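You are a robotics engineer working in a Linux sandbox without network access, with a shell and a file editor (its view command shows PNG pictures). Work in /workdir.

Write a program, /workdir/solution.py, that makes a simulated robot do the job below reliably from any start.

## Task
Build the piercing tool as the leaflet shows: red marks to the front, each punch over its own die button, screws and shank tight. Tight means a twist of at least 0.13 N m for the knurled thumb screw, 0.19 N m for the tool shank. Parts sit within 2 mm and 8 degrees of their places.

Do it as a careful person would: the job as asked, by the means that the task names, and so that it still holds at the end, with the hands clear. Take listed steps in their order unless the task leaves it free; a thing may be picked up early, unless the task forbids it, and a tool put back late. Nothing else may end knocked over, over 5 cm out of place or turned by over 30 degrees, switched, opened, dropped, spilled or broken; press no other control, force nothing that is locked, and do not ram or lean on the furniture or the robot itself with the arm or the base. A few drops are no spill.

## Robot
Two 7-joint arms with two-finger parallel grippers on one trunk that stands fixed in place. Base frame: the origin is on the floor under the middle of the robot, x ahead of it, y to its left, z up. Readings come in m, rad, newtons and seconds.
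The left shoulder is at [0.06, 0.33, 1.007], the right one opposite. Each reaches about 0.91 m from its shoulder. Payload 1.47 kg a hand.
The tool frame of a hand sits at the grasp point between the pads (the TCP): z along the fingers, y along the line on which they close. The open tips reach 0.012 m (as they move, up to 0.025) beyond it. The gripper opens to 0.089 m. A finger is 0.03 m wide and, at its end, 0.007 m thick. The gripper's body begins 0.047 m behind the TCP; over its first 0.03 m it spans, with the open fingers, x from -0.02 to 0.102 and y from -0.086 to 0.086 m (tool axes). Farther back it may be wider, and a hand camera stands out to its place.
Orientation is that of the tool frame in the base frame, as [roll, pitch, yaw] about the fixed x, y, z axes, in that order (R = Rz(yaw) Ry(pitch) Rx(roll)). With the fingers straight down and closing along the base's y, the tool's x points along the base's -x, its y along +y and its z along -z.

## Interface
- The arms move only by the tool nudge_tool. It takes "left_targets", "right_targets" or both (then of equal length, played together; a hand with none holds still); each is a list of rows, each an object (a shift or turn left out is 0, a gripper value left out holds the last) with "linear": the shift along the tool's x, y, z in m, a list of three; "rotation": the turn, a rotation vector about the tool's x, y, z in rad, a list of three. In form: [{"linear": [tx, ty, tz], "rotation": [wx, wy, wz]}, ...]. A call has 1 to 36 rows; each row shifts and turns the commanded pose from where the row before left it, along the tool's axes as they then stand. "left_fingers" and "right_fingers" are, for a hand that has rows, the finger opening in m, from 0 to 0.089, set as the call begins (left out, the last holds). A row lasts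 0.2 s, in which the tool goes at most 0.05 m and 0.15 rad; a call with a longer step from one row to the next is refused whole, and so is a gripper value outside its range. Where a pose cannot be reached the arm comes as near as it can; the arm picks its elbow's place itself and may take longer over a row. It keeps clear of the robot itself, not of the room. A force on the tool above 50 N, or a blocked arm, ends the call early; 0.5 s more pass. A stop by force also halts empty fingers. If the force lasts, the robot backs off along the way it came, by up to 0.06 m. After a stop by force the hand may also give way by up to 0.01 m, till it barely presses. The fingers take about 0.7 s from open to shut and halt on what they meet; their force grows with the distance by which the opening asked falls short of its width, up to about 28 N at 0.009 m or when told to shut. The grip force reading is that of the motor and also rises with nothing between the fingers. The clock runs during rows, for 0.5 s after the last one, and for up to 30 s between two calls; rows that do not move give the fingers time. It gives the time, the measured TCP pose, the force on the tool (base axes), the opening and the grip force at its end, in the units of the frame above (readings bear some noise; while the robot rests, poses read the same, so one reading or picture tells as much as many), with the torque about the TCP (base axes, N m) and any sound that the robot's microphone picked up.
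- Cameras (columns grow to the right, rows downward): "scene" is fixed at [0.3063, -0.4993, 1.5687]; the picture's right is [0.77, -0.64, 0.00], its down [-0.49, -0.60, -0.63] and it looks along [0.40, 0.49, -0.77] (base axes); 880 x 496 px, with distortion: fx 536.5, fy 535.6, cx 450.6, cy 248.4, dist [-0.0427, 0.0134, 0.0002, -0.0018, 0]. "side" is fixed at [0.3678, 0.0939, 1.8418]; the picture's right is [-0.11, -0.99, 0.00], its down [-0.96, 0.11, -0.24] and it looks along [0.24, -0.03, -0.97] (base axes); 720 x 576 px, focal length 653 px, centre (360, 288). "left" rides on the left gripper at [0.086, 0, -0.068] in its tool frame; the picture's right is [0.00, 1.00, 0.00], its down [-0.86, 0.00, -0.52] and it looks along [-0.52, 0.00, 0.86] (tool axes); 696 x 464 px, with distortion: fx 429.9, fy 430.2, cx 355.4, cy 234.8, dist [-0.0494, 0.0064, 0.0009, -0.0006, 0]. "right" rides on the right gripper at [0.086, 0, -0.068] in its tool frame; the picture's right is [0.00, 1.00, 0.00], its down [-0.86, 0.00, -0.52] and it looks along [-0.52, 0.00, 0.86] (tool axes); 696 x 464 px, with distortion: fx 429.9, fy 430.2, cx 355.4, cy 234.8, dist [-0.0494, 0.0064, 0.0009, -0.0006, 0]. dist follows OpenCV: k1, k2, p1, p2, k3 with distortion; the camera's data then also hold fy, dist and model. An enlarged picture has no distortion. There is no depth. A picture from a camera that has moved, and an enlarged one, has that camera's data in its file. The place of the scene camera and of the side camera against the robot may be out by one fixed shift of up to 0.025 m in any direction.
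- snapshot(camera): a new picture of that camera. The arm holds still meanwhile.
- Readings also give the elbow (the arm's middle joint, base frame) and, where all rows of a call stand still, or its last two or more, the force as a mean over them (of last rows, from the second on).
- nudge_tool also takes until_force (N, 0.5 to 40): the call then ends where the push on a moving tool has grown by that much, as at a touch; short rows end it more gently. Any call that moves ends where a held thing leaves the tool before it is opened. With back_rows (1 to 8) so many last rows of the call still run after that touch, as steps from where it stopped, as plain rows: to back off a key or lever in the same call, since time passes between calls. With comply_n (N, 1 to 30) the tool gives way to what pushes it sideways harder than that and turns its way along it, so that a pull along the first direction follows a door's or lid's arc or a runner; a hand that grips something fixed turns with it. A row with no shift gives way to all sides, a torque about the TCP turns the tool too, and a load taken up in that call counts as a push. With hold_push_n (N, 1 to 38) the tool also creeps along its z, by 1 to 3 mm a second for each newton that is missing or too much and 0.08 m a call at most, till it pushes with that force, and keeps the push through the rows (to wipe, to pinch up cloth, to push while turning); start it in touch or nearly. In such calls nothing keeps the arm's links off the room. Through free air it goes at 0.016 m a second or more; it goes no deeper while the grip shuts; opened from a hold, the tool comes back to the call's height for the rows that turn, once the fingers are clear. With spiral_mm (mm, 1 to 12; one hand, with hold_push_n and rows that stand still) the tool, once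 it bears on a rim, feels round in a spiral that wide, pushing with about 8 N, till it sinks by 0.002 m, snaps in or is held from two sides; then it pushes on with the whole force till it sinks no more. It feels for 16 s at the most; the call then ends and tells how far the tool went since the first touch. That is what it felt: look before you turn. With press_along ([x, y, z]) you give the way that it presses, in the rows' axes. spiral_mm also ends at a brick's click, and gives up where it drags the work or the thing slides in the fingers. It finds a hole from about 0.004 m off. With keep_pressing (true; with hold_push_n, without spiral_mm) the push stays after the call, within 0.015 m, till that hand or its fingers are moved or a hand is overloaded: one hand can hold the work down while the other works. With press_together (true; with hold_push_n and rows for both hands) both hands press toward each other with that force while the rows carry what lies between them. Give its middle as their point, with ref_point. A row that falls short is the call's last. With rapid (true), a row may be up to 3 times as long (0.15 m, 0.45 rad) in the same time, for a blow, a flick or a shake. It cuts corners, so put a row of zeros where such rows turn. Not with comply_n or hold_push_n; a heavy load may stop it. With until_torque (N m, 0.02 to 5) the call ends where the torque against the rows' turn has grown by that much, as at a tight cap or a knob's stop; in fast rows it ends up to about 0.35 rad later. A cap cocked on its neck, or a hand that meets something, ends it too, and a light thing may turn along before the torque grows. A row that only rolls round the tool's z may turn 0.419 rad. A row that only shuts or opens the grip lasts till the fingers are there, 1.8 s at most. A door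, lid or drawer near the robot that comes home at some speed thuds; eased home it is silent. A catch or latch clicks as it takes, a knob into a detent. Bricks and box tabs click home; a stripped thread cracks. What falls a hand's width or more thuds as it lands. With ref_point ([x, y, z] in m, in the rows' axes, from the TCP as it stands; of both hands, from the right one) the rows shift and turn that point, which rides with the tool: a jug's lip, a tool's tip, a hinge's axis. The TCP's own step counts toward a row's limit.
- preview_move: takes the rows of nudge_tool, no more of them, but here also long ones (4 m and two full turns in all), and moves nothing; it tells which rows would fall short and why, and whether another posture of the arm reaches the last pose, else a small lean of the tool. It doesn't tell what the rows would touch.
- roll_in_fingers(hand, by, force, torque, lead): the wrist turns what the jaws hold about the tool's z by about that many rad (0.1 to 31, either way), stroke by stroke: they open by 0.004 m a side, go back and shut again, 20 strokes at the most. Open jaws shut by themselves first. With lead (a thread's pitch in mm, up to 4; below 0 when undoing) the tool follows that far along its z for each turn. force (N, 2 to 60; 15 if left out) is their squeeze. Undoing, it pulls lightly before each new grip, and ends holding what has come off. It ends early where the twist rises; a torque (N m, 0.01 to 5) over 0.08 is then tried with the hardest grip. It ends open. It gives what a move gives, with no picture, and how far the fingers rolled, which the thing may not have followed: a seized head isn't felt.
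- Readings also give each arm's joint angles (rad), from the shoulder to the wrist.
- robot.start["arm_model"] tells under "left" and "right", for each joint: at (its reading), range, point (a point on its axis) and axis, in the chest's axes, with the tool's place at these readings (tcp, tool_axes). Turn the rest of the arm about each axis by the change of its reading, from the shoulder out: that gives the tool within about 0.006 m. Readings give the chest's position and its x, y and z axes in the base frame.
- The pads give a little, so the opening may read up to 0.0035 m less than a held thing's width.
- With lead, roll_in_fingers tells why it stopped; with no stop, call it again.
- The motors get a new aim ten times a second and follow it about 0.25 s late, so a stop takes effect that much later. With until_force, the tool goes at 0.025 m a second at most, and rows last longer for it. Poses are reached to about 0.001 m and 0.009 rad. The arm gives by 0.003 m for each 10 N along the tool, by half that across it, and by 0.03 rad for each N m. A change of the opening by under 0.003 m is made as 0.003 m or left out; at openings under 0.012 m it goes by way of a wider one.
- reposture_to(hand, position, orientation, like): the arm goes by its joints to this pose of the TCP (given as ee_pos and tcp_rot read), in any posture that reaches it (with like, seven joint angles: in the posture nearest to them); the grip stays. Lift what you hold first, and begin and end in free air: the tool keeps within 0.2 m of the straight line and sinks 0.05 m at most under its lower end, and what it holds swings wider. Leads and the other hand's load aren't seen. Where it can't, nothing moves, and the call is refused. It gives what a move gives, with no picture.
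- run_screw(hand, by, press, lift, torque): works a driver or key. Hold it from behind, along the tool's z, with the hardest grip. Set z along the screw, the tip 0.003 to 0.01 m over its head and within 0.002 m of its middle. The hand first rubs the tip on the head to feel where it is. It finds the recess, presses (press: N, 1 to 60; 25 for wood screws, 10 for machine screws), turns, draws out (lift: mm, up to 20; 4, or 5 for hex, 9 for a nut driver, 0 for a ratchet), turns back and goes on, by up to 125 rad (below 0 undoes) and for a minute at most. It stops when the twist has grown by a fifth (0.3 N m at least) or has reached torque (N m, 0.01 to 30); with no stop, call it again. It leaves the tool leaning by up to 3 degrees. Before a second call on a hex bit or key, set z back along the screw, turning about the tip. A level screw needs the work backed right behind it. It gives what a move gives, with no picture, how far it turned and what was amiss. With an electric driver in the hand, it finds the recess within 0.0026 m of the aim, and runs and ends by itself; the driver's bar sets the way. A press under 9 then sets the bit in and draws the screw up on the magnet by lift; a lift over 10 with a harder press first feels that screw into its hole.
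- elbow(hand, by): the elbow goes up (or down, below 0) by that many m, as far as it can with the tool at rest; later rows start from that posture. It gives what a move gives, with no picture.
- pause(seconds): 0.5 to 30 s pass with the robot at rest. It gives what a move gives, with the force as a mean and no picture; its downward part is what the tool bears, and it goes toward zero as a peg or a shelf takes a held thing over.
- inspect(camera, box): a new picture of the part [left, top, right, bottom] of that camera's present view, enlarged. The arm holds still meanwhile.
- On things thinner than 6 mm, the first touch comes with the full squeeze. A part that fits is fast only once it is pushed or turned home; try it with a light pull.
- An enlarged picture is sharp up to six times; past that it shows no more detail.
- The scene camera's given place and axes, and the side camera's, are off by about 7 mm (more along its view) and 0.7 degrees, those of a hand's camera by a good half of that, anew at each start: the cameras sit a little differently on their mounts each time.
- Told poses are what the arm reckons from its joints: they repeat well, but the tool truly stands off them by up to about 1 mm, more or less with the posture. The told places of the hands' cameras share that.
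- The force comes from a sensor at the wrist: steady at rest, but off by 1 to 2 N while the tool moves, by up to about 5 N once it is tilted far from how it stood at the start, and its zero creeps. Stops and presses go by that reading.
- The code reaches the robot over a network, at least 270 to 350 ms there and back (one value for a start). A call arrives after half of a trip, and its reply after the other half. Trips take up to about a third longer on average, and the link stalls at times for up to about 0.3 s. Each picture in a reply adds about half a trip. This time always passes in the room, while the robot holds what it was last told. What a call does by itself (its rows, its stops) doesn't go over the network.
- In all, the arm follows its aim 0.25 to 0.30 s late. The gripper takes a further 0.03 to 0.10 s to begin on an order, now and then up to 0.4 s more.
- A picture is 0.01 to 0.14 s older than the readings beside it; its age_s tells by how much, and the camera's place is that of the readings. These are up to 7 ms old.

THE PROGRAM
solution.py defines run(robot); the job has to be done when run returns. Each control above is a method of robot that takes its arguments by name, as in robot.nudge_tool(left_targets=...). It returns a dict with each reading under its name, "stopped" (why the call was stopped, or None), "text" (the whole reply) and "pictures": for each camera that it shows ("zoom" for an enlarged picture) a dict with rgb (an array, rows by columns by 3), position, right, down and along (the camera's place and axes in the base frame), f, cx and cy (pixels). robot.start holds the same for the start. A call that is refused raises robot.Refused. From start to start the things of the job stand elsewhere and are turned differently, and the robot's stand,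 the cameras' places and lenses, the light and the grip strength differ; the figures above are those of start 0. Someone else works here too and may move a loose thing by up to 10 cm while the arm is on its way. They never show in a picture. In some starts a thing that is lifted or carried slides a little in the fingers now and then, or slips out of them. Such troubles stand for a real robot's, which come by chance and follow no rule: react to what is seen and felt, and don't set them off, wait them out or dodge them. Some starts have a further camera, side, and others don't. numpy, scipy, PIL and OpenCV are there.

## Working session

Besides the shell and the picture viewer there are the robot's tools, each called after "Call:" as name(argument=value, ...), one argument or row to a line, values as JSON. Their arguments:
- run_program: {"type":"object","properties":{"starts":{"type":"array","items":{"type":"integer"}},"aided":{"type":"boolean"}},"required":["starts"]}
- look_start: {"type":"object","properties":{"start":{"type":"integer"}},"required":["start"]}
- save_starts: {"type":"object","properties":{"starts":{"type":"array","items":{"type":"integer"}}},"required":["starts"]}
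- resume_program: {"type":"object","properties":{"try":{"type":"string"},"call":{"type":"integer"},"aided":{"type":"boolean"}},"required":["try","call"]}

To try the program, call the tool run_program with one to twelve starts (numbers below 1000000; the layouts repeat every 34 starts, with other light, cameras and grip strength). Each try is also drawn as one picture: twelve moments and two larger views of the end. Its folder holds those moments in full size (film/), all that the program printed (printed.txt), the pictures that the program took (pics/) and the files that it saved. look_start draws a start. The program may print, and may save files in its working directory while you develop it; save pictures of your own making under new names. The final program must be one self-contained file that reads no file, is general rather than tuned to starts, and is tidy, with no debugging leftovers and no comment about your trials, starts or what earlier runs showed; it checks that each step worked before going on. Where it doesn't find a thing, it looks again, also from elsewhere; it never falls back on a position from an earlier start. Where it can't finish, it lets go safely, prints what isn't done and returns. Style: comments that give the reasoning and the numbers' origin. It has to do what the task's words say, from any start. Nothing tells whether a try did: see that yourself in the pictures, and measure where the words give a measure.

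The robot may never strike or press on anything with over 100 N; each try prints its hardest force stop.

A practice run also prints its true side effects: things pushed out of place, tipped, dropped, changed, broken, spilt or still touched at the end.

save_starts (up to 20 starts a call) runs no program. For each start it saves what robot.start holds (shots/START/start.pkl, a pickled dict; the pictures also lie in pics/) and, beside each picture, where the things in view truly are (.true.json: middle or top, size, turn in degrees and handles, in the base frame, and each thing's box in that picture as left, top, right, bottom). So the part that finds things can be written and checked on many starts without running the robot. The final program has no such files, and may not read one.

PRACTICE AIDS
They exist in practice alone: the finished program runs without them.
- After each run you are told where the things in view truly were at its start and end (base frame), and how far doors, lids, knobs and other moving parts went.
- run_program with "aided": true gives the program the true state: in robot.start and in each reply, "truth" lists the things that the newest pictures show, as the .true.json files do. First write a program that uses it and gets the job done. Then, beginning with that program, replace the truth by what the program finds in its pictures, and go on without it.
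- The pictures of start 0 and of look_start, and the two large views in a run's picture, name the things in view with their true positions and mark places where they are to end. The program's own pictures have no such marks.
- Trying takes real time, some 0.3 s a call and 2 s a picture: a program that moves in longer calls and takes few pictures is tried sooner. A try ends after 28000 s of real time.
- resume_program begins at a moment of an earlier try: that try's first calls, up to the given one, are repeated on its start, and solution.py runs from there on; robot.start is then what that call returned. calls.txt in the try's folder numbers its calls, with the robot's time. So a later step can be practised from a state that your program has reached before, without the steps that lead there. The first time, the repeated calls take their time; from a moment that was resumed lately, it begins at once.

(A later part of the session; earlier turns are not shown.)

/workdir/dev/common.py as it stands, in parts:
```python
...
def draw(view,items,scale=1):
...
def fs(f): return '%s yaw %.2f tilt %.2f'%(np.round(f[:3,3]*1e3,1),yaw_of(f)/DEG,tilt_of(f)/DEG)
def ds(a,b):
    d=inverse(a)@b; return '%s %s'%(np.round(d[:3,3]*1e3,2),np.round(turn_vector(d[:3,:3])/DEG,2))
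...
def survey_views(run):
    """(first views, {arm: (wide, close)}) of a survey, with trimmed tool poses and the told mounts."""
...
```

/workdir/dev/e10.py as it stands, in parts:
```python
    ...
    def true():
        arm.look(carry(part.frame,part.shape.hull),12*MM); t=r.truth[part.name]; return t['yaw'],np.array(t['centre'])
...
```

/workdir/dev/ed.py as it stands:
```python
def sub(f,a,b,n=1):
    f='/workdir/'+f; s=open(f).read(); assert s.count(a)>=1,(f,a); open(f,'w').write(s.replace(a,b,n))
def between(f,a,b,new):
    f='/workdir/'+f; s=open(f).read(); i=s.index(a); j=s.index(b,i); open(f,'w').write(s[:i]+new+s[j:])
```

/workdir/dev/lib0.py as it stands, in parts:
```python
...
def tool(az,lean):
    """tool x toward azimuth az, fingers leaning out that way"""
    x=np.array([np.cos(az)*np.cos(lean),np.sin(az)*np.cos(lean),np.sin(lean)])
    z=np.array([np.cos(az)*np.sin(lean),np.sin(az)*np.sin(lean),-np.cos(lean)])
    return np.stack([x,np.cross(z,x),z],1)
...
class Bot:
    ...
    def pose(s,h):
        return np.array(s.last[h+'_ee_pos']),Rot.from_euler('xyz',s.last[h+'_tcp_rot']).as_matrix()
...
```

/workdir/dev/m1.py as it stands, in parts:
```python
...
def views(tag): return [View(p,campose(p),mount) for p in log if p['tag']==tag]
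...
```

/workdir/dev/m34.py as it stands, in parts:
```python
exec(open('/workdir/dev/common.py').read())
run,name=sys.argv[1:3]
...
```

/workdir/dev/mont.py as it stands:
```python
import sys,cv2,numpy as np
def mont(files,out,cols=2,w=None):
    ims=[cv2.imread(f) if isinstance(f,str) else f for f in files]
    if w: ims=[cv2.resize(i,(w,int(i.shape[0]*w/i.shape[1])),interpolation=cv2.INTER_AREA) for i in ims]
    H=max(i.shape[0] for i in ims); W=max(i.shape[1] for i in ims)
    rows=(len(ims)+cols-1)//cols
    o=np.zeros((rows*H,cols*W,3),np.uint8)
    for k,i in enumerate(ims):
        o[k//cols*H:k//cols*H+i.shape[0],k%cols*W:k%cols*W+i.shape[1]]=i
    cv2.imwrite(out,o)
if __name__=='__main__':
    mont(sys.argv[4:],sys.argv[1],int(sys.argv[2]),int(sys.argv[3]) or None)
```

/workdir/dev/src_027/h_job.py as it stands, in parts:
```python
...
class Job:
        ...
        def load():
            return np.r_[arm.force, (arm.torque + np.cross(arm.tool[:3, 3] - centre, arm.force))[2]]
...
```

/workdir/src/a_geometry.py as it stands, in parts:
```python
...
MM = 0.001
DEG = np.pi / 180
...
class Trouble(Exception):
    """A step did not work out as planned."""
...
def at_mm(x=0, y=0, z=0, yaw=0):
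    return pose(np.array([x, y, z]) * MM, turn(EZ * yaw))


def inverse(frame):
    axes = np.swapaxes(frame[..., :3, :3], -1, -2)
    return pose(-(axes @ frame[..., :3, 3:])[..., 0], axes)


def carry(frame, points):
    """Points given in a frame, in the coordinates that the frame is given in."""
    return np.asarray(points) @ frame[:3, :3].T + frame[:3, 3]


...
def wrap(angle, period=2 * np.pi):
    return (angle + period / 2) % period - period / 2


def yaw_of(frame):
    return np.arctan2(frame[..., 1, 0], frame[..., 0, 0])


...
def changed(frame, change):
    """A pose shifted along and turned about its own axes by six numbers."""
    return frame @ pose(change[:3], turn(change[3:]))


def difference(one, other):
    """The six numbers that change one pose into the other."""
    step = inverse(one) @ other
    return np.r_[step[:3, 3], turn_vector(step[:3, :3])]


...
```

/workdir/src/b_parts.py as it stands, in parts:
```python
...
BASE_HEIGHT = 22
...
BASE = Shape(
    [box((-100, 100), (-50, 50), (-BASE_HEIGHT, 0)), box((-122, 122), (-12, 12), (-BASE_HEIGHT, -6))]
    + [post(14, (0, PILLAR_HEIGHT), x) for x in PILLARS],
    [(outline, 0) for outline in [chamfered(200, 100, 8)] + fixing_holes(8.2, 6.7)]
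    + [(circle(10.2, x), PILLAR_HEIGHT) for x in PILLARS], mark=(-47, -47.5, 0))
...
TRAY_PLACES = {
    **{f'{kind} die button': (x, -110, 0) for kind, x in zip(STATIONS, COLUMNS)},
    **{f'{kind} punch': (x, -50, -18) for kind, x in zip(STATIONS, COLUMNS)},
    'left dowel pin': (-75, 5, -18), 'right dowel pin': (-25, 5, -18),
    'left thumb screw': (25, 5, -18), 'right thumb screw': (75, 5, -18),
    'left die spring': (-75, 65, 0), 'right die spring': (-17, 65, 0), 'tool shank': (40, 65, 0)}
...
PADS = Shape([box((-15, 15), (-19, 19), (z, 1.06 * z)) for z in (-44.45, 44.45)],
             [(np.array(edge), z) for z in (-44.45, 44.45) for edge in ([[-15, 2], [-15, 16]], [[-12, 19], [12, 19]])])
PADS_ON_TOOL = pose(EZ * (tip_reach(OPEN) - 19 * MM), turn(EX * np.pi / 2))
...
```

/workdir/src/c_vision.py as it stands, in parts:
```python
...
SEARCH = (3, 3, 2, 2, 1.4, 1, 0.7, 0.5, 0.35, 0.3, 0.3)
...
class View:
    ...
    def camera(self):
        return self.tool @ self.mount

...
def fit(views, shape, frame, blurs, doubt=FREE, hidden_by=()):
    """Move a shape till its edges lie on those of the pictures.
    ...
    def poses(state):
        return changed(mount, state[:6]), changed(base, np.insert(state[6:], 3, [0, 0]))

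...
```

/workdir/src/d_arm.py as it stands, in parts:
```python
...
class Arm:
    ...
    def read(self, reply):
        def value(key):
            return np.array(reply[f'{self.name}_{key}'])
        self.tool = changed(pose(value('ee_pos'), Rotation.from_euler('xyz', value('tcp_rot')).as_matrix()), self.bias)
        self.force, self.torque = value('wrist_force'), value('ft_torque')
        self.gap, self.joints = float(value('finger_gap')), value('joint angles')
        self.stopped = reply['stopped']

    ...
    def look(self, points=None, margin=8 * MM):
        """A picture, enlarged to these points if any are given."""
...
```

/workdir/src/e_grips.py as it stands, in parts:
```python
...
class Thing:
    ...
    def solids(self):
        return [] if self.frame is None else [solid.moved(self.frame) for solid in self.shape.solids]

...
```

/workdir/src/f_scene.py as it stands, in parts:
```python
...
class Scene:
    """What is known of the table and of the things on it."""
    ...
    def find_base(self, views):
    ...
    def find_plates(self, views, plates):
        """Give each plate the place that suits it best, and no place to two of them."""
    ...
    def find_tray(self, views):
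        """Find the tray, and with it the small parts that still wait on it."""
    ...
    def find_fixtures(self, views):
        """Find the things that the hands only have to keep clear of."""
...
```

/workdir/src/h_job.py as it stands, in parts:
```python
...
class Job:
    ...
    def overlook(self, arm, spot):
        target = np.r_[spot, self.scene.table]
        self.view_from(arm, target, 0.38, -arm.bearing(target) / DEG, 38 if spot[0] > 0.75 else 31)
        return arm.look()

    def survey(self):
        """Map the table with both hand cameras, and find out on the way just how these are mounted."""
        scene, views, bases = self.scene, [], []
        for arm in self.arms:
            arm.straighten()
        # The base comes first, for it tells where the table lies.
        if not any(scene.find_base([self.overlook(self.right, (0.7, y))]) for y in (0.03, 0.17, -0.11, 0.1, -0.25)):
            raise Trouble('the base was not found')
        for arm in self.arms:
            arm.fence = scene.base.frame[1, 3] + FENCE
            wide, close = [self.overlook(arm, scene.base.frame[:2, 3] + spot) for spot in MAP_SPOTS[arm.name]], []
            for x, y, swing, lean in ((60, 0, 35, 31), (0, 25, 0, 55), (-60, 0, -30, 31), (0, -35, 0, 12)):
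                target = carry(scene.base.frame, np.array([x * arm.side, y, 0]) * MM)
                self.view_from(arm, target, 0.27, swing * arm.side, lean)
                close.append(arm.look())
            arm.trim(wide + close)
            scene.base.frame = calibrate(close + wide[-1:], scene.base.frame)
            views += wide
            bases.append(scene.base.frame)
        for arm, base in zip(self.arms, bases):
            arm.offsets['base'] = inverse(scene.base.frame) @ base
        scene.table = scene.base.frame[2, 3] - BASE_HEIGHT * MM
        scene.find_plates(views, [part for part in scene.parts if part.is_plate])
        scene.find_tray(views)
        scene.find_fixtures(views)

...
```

```bash
cd /workdir; python3 - <<'E'
exec(open('dev/ed.py').read())
between('src/c_vision.py','def calibrate(views, base):','    def poses(state):','''def fit_near(view, shape, frame):
    """The first true fit from guesses ever farther from a frame, as a camera may be 10 mm off its place.

    A true fit finds over 0.75 of the edges, one that has slipped along the long ones about half.
    """
    if shape is PADS:
        view = copy(view)
        view.fingers = []
    for shift in sorted(product(range(-15, 20, 5), repeat=3), key=np.linalg.norm):
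        found = fit([view], shape, frame @ at_mm(*shift), SEARCH, (0.01,) * 3 + (0.02,) * 3)
        if found.support > 0.68:
            return found
    return None


def shift_to_pads(view):
    """Shift a view's camera on its tool, in place, till it shows the open pads where they are."""
    pads = view.tool @ PADS_ON_TOOL
    found = fit_near(view, PADS, pads)
    if found:
        view.mount[:3, 3] += (pads - found.frame)[:3, 3] @ view.tool[:3, :3]


def calibrate(views, base):
    """Find where the camera of these views sits on its tool, in place, and return the base's pose.

    Each view shows the level base from another side, and the open pads at their known
    place. Told poses are off by up to 1 mm and bevels blur the base's size, hence its
    distance, so every sighting is allowed that much for itself.
    """
    mount, sightings = views[0].mount, []
    for view, shape in product(views, (BASE, PADS)):
        found = fit_near(view, shape, base if shape is BASE else view.tool @ PADS_ON_TOOL)
        if found:
            sight = np.r_[carry(inverse(found.frame), view.camera[:3, 3]), 0, 0, 0] * 0.008
            slack = np.diag(np.square([0.5 * MM] * 3 + [DEG, DEG, 0.1 * DEG if shape is BASE else DEG]))
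            weigh = np.linalg.cholesky(np.linalg.inv(found.spread + slack + np.outer(sight, sight))).T
            sightings.append((view.tool, inverse(view.camera) @ found.frame, shape is BASE, weigh))
    if sum(is_base for _, _, is_base, _ in sightings) < 2:
        raise Trouble('the base cannot be made out from close by')

''')
E
cat > dev/m35.py <<'E'
exec(open('/workdir/dev/common.py').read())
rng=np.random.default_rng(int(sys.argv[1])); k=float(sys.argv[2])
_fn=fit_near; SUP=[]
def fit_near(v,s,f):
    r=_fn(v,s,f); SUP.append(round(r.support,2) if r else 0); return r
for run in sys.argv[3:]:
    first,S=survey_views(run); sc=Scene()
    for name,(wide,close) in S.items():
        m=close[0].mount; m0=m.copy(); t=time.time(); SUP.clear()
        m[:]=changed(m,rng.normal(size=6)*np.repeat([3*MM,0.3*DEG],3)*k)
        if name=='right':
            first[-1].mount=m; shift_to_pads(first[-1]); sc.find_base(first[-1:]); base=sc.base.frame
        for v in wide: shift_to_pads(v)
        SUP.clear()
        base=calibrate(close+wide[-1:],base)
        sup=[round(fit([v],BASE,base,(0.5,),(1e-5,)*6).support,2) for v in close+wide[-1:]]
        print(run[9:],name[0],fs(base)[:-10],ds(m0,m),np.array(sup),min(SUP[::2]),min(SUP[1::2]),'%.1fs'%(time.time()-t))
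E
python3 dev/m35.py 0 0 runs/037_* > v/a.txt & python3 dev/m35.py 1 2 runs/037_*; wait; cat v/a.txt
```

```text
start10 r [710.2  79.7 761.2] yaw -90.05 [ 2.82 -1.25 -3.18] [-0.33  0.04 -0.35] [0.7  0.7  0.78 0.76 0.75] 0.72 0.93 1.6s
start10 l [710.5  79.6 760.9] yaw -90.05 [ 2.59 -1.23  5.11] [ 0.21 -0.18  0.11] [0.81 0.74 0.79 0.83 0.73] 0.81 0.95 0.4s
start11 r [711.9  30.5 761.8] yaw -89.88 [-3.59  0.42  2.15] [ 0.12  0.43 -0.18] [0.79 0.81 0.84 0.81 0.84] 0.82 0.86 1.4s
start11 l [710.2  30.  760.4] yaw -89.90 [-3.92 -1.37  3.46] [-0.03  0.01 -0.36] [0.74 0.78 0.79 0.84 0.81] 0.78 0.83 0.6s
start15 r [709.9 -21.3 760.1] yaw -90.14 [-4.97 -0.61 -1.41] [-0.31  0.12  0.23] [0.66 0.59 0.72 0.71 0.75] 0.7 0.95 1.6s
start15 l [711.  -20.5 761.1] yaw -90.08 [ 0.16  1.25 -1.49] [-0.03  0.11 -0.09] [0.79 0.84 0.79 0.83 0.78] 0.81 0.85 1.2s
start5 r [710.7  31.5 760.7] yaw -89.77 [ -2.51   1.7  -10.8 ] [ 0.2  -0.35 -0.28] [0.81 0.83 0.89 0.86 0.86] 0.84 0.97 1.5s
start5 l [710.9  29.5 761.5] yaw -89.99 [-2.22 -0.34 -4.43] [-0.07 -0.21 -0.01] [0.77 0.78 0.83 0.81 0.77] 0.81 0.85 0.4s
start6 r [711.2  29.8 761.6] yaw -89.92 [-0.73  1.13  0.58] [-0.29 -0.14 -0.13] [0.7  0.73 0.77 0.71 0.74] 0.72 0.93 1.5s
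start6 l [710.8  29.8 761.3] yaw -89.95 [ 0.68 -2.73 -4.51] [ 0.06  0.16 -0.06] [0.79 0.78 0.77 0.81 0.71] 0.77 0.77 1.3s
start7 r [712.4  29.1 761.4] yaw -90.01 [ 2.76 -1.03  8.07] [ 0.34 -0.35  0.39] [0.79 0.77 0.83 0.81 0.8 ] 0.82 0.93 1.8s
start7 l [711.   29.9 761.1] yaw -89.99 [-2.81 -2.93  1.07] [ 0.08  0.01 -0.21] [0.75 0.81 0.83 0.81 0.79] 0.81 0.81 0.4s
start8 r [711.  129.7 760.6] yaw -90.01 [ 2.23 -3.01  5.98] [-0.19  0.19  0.58] [0.81 0.8  0.83 0.82 0.82] 0.8 0.97 1.3s
start8 l [711.8 129.5 761.2] yaw -90.17 [ 0.59 -2.17  2.55] [ 0.43  0.49 -0.11] [0.81 0.76 0.81 0.8  0.75] 0.68 0.86 0.4s
start9 r [711.  -20.2 761.3] yaw -89.98 [-0.57  0.92 -3.2 ] [-0.06  0.32  0.17] [0.77 0.78 0.78 0.78 0.8 ] 0.79 0.95 1.3s
start9 l [712.2 -20.  761.2] yaw -89.71 [ 1.87 -2.25 -1.81] [ 0.6   0.43 -0.17] [0.72 0.6  0.85 0.81 0.84] 0.86 0.83 0.4s
start10 r [710.3  79.9 761.3] yaw -90.07 [ 3.16 -1.01 -3.17] [-0.25 -0.05 -0.31] [0.7  0.71 0.78 0.76 0.75] 0.73 0.93 1.4s
start10 l [710.4  79.7 760.9] yaw -90.03 [ 2.55 -1.3   5.11] [ 0.18 -0.17  0.09] [0.81 0.74 0.8  0.83 0.73] 0.81 0.95 0.4s
start11 r [711.9  30.4 761.8] yaw -89.91 [-3.55  0.31  2.13] [ 0.09  0.43 -0.15] [0.79 0.81 0.84 0.82 0.84] 0.82 0.85 1.4s
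start11 l [710.5  30.2 760.5] yaw -89.91 [-3.52 -1.36  3.38] [ 0.01 -0.11 -0.38] [0.8  0.79 0.8  0.85 0.79] 0.83 0.84 0.4s
start15 r [709.9 -21.1 760.1] yaw -90.15 [-4.85 -0.54 -1.43] [-0.28  0.08  0.24] [0.66 0.59 0.71 0.72 0.75] 0.7 0.95 1.4s
start15 l [710.7 -20.2 761. ] yaw -90.05 [ 0.34  0.86 -1.51] [-0.17  0.05 -0.12] [0.81 0.82 0.84 0.84 0.79] 0.81 0.85 0.4s
start5 r [710.6  31.4 760.7] yaw -89.77 [ -2.78   1.66 -10.78] [ 0.18 -0.29 -0.28] [0.8  0.83 0.89 0.86 0.86] 0.84 0.98 1.3s
start5 l [710.8  29.5 761.5] yaw -90.00 [-2.18 -0.36 -4.43] [-0.08 -0.22  0.01] [0.77 0.77 0.83 0.81 0.77] 0.81 0.85 0.4s
start6 r [711.2  30.2 761.8] yaw -89.97 [-0.3   1.27  0.58] [-0.24 -0.28 -0.05] [0.7  0.74 0.78 0.73 0.74] 0.73 0.92 1.2s
start6 l [710.8  29.7 761.3] yaw -89.95 [ 0.4  -2.66 -4.61] [ 0.07  0.23 -0.05] [0.77 0.79 0.76 0.81 0.73] 0.79 0.69 0.5s
start7 r [712.5  29.2 761.5] yaw -90.04 [ 2.9  -0.86  8.08] [ 0.4  -0.39  0.43] [0.79 0.78 0.83 0.8  0.81] 0.82 0.94 1.3s
start7 l [710.9  30.  761.1] yaw -90.05 [-2.42 -2.97  1.05] [ 0.06 -0.08 -0.15] [0.76 0.8  0.83 0.82 0.78] 0.81 0.82 0.4s
start8 r [710.9 129.6 760.5] yaw -90.05 [ 2.22 -3.14  5.96] [-0.23  0.2   0.61] [0.81 0.8  0.84 0.82 0.83] 0.82 0.97 1.3s
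start8 l [711.5 129.6 761.3] yaw -90.08 [ 0.23 -2.2   2.54] [ 0.37  0.6  -0.18] [0.81 0.77 0.82 0.8  0.77] 0.81 0.81 0.4s
start9 r [711.  -20.2 761.3] yaw -89.97 [-0.5   0.92 -3.2 ] [-0.06  0.3   0.16] [0.77 0.78 0.78 0.78 0.8 ] 0.79 0.95 1.3s
start9 l [712.2 -20.  761. ] yaw -89.85 [ 2.46 -2.31 -1.63] [ 0.61  0.31 -0.01] [0.8  0.56 0.88 0.8  0.85] 0.85 0.94 0.4s
```

```bash
cd /workdir; python3 - <<'E'
exec(open('dev/ed.py').read())
between('src/c_vision.py','def fit_near(','def shift_to_pads','''def fit_near(view, shape, frame):
    """The best fit from guesses all round a frame, as a camera may be 10 mm off its place; or None.

    A true fit finds 0.7 to 0.95 of the edges, one that has slipped along the long ones about half.
    """
    if shape is PADS:
        view = copy(view)
        view.fingers = []
    fits = []
    for shift in sorted(product(range(-12, 13, 6), repeat=3), key=np.linalg.norm):
        fits.append(fit([view], shape, frame @ at_mm(*shift), SEARCH, (0.01,) * 3 + (0.02,) * 3))
        if fits[-1].support > 0.8:
            break
    return max((found for found in fits if found.support > 0.5), key=lambda found: found.support, default=None)


''')
sub('src/h_job.py','''38 if spot[0] > 0.75 else 31)
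        return arm.look()''','''38 if spot[0] > 0.75 else 31)
        view = arm.look()
        shift_to_pads(view)
        return view''')
sub('src/h_job.py','''        for arm, base in zip(self.arms, bases):''','''        scene.base.frame = changed(bases[0], difference(*bases) / 2)
        for arm, base in zip(self.arms, bases):''')
E
cat > dev/m36.py <<'E'
exec(open('/workdir/dev/common.py').read())
def truth_of(n):
    T={}
    for f in glob.glob('/workdir/shots/%d/pics/*.true.json'%(n%34)):
        d=json.load(open(f))
        for t in (d['things'] if isinstance(d,dict) else d): T[t['name']]=t
    return T
def replay(run):
    first,S=survey_views(run); sc=Scene(); views=[]; bases=[]
    for name,(wide,close) in S.items():
        if name=='right':
            first[-1].mount=close[0].mount; shift_to_pads(first[-1]); sc.find_base(first[-1:])
        for v in wide: shift_to_pads(v)
        sc.base.frame=calibrate(close+wide[-1:],sc.base.frame); bases.append(sc.base.frame); views+=wide
    sc.base.frame=changed(bases[0],difference(*bases)/2); sc.table=sc.base.frame[2,3]-BASE_HEIGHT*MM
    return sc,views
if __name__=='__main__':
  for run in sys.argv[1:]:
    t=time.time(); sc,views=replay(run); n=int(run.split('start')[1]); T=truth_of(n)
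    sc.find_plates(views,[p for p in sc.parts if p.is_plate]); sc.find_tray(views); sc.find_fixtures(views)
    print(run,'%.0fs'%(time.time()-t))
    for th in sc.things.values():
        if th.name in TRAY_PLACES and th.name!='round punch': continue
        tr=T.get(th.name) or T.get('round piercing punch' if th.name=='round punch' else '')
        print('  ',th.name,fs(th.frame) if th.frame is not None else None, '' if tr is None or th.frame is None else np.round((th.middle-tr['middle'])*1e3,1) if 'middle' in tr else tr)
    ims=[]
    for i,v in enumerate(views):
        cv2.imwrite('v/s%d.png'%i,draw(v,[(th.shape,th.frame,sc.solids(th)) for th in sc.things.values() if th.frame is not None])); ims.append('v/s%d.png'%i)
    os.system('python3 dev/mont.py v/s_%d.png 3 660 '%n+' '.join(ims))
E
ls shots/5/pics | head -3; python3 dev/m36.py runs/037_start5 runs/037_start10 runs/037_start9 runs/037_start6
```

```text
000_left.json
000_left.png
000_left.true.json
runs/037_start5 22s
   base [710.7  30.5 761.1] yaw -89.88 tilt 0.00 
   tray [ 689.6 -255.2  763.1] yaw -116.25 tilt 0.00 
   rack [729.9 363.5 738.4] yaw -88.58 tilt 0.00 
   stand [588.9 134.9 739.1] yaw -106.70 tilt 0.00 
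   leaflet [916.5 -73.5 743.1] yaw -82.00 tilt 0.00 
   packing plate [597.2 359.3 756.1] yaw -88.66 tilt 0.71 {'name': 'packing plate', 'centre': [0.597, 0.36, 0.761], 'size': [0.116, 0.056, 0.006], 'yaw': -89.0, 'tilt': 0, 'foot_top_z': [0.758, 0.764], 'box': [498, 254, 601, 296]}
   die plate [682.9 361.6 756.1] yaw -88.53 tilt 1.04 {'name': 'die plate', 'centre': [0.683, 0.362, 0.764], 'size': [0.116, 0.056, 0.013], 'yaw': -89.0, 'tilt': 0, 'foot_top_z': [0.758, 0.771], 'box': [489, 308, 586, 349]}
   stripper plate [783.6 309.1 754.7] yaw -60.99 tilt 11.55 {'name': 'stripper plate', 'centre': [0.783, 0.309, 0.761], 'size': [0.116, 0.056, 0.012], 'yaw': -62.0, 'tilt': 14, 'foot_top_z': [0.74, 0.783], 'box': [439, 356, 521, 400]}
   punch holder [891.1 405.4 750.5] yaw -97.51 tilt 8.62 {'name': 'punch holder', 'centre': [0.899, 0.406, 0.769], 'size': [0.19, 0.046, 0.034], 'yaw': -98.0, 'tilt': 25, 'foot_top_z': [0.74, 0.798], 'box': [472, 414, 528, 430]}
   round punch [ 677.9 -165.8  745.1] yaw -116.25 tilt 0.00 {'name': 'round punch', 'centre': [0.678, -0.167, 0.772], 'size': [0.016, 0.016, 0.052], 'yaw': -117.0, 'tilt': 0, 'foot_top_z': [0.746, 0.798], 'box': [121, 323, 143, 349]}
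   backing plate [588.8 134.5 758.7] yaw -106.84 tilt 3.19 {'name': 'backing plate', 'centre': [0.588, 0.135, 0.762], 'size': [0.19, 0.036, 0.008], 'yaw': -107.0, 'tilt': 0, 'foot_top_z': [0.758, 0.766], 'box': [287, 239, 443, 300]}
runs/037_start10 40s
   base [710.4  79.8 761. ] yaw -90.07 tilt 0.00 
   tray [ 677.1 -238.3  763.2] yaw -88.87 tilt 0.00 
   rack [691.8 425.5 737.7] yaw -100.78 tilt 0.00 
   stand [571.4  99.4 739.1] yaw -85.28 tilt 0.00 
   leaflet [874.5  62.5 743. ] yaw -88.00 tilt 0.00 
   packing plate [564.4 449.3 755.1] yaw -101.08 tilt 1.52 {'name': 'packing plate', 'centre': [0.565, 0.45, 0.761], 'size': [0.116, 0.056, 0.006], 'yaw': -101.0, 'tilt': 0, 'foot_top_z': [0.758, 0.764], 'box': [543, 227, 649, 281]}
   die plate [648.2 363.8 741.1] yaw 81.57 tilt 1.89 {'name': 'die plate', 'centre': [0.649, 0.368, 0.76], 'size': [0.116, 0.056, 0.013], 'yaw': 82.0, 'tilt': 13, 'foot_top_z': [0.74, 0.78], 'box': [469, 277, 569, 334]}
   stripper plate [753.4 325.4 748.1] yaw 59.71 tilt 9.37 {'name': 'stripper plate', 'centre': [0.753, 0.325, 0.757], 'size': [0.116, 0.056, 0.012], 'yaw': 59.0, 'tilt': 10, 'foot_top_z': [0.74, 0.773], 'box': [430, 328, 518, 392]}
   punch holder None 
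   round punch [ 625.6 -164.3  745.2] yaw -88.87 tilt 0.00 {'name': 'round punch', 'centre': [0.626, -0.165, 0.772], 'size': [0.016, 0.016, 0.052], 'yaw': -89.0, 'tilt': 0, 'foot_top_z': [0.746, 0.798], 'box': [92, 293, 116, 318]}
   backing plate [571.3  99.9 756.4] yaw -85.27 tilt 0.78 {'name': 'backing plate', 'centre': [0.572, 0.1, 0.762], 'size': [0.19, 0.036, 0.008], 'yaw': -85.0, 'tilt': 0, 'foot_top_z': [0.758, 0.766], 'box': [232, 242, 390, 279]}
runs/037_start9 32s
   base [711.6 -20.1 761.1] yaw -89.91 tilt 0.00 
   tray [ 690.7 -266.4  762.7] yaw -94.70 tilt 0.00 
   rack [791.9 313.8 737.5] yaw -96.06 tilt 0.00 
   stand [563.9  31.2 739. ] yaw -87.70 tilt 0.00 
   leaflet [902.5 -73.5 743.1] yaw -80.50 tilt 0.00 
   packing plate [664.4 326.  755.4] yaw -96.07 tilt 0.93 {'name': 'packing plate', 'centre': [0.663, 0.326, 0.761], 'size': [0.116, 0.056, 0.006], 'yaw': -96.0, 'tilt': 0, 'foot_top_z': [0.758, 0.764], 'box': [444, 292, 538, 333]}
   die plate [749.9 317.4 755.8] yaw -96.05 tilt 0.85 {'name': 'die plate', 'centre': [0.749, 0.317, 0.764], 'size': [0.116, 0.056, 0.013], 'yaw': -96.0, 'tilt': 0, 'foot_top_z': [0.758, 0.771], 'box': [432, 339, 517, 379]}
   stripper plate [820.  277.4 756.1] yaw -93.79 tilt 6.07 {'name': 'stripper plate', 'centre': [0.818, 0.277, 0.763], 'size': [0.116, 0.056, 0.012], 'yaw': -95.0, 'tilt': 11, 'foot_top_z': [0.746, 0.781], 'box': [403, 374, 483, 410]}
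   punch holder [741.7 120.5 743.6] yaw 179.91 tilt 13.13 {'name': 'punch holder', 'centre': [0.741, 0.125, 0.762], 'size': [0.19, 0.046, 0.034], 'yaw': 180.0, 'tilt': 14, 'foot_top_z': [0.74, 0.784], 'box': [323, 295, 358, 398]}
   round punch [ 647.  -187.6  744.7] yaw -94.70 tilt 0.00 {'name': 'round punch', 'centre': [0.647, -0.187, 0.772], 'size': [0.016, 0.016, 0.052], 'yaw': -95.0, 'tilt': 0, 'foot_top_z': [0.746, 0.798], 'box': [90, 302, 114, 328]}
   backing plate [562.9  31.3 756.9] yaw -87.93 tilt 2.75 {'name': 'backing plate', 'centre': [0.562, 0.032, 0.762], 'size': [0.19, 0.036, 0.008], 'yaw': -88.0, 'tilt': 0, 'foot_top_z': [0.758, 0.766], 'box': [185, 234, 343, 267]}
runs/037_start6 51s
   base [711.   29.9 761.4] yaw -89.97 tilt 0.00 
   tray [ 704.2 -280.9  763.7] yaw -68.23 tilt 0.00 
   rack [699.9 301.2 727.8] yaw -76.53 tilt 0.00 
   stand [556.2  35.9 739.3] yaw -76.24 tilt 0.00 
   leaflet [938.5  44.5 743.4] yaw -91.00 tilt 0.00 
   packing plate [572.5 271.2 756.5] yaw -76.95 tilt 0.09 {'name': 'packing plate', 'centre': [0.572, 0.272, 0.761], 'size': [0.116, 0.056, 0.006], 'yaw': -77.0, 'tilt': 0, 'foot_top_z': [0.758, 0.764], 'box': [450, 237, 555, 297]}
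   die plate [703.1 209.4 752.7] yaw -55.31 tilt 4.92 {'name': 'die plate', 'centre': [0.704, 0.209, 0.761], 'size': [0.116, 0.056, 0.013], 'yaw': -55.0, 'tilt': 4, 'foot_top_z': [0.75, 0.772], 'box': [389, 317, 488, 381]}
   stripper plate [816.3  75.3 738.9] yaw 104.03 tilt 3.24 {'name': 'stripper plate', 'centre': [0.816, 0.075, 0.746], 'size': [0.116, 0.056, 0.012], 'yaw': 104.0, 'tilt': 0, 'foot_top_z': [0.74, 0.752], 'box': [294, 379, 380, 419]}
   punch holder [893.9 390.5 742.8] yaw -135.81 tilt 2.68 {'name': 'punch holder', 'centre': [0.895, 0.391, 0.761], 'size': [0.19, 0.046, 0.034], 'yaw': -136.0, 'tilt': 3, 'foot_top_z': [0.74, 0.783], 'box': [494, 402, 511, 428]}
   round punch [ 629.9 -229.8  745.7] yaw -68.23 tilt 0.00 {'name': 'round punch', 'centre': [0.629, -0.231, 0.772], 'size': [0.016, 0.016, 0.052], 'yaw': -68.0, 'tilt': 0, 'foot_top_z': [0.746, 0.798], 'box': [62, 304, 89, 332]}
   backing plate [556.2  35.5 756. ] yaw -76.24 tilt 0.26 {'name': 'backing plate', 'centre': [0.556, 0.035, 0.762], 'size': [0.19, 0.036, 0.008], 'yaw': -76.0, 'tilt': 0, 'foot_top_z': [0.758, 0.766], 'box': [213, 225, 382, 286]}
```

```bash
cd /workdir; python3 - <<'E'
exec(open('dev/ed.py').read())
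sub('dev/m36.py',"""np.round((th.middle-tr['middle'])*1e3,1) if 'middle' in tr else tr)""","""'d %s yaw %.1f true tilt %s'%(np.round((th.middle-tr['centre'])*1e3,1),wrap(yaw_of(th.frame)/DEG-tr['yaw'],360),tr['tilt']))""")
E
python3 dev/mont.py v/a.png 1 1980 v/s_10.png
```

```text
(no output)
```

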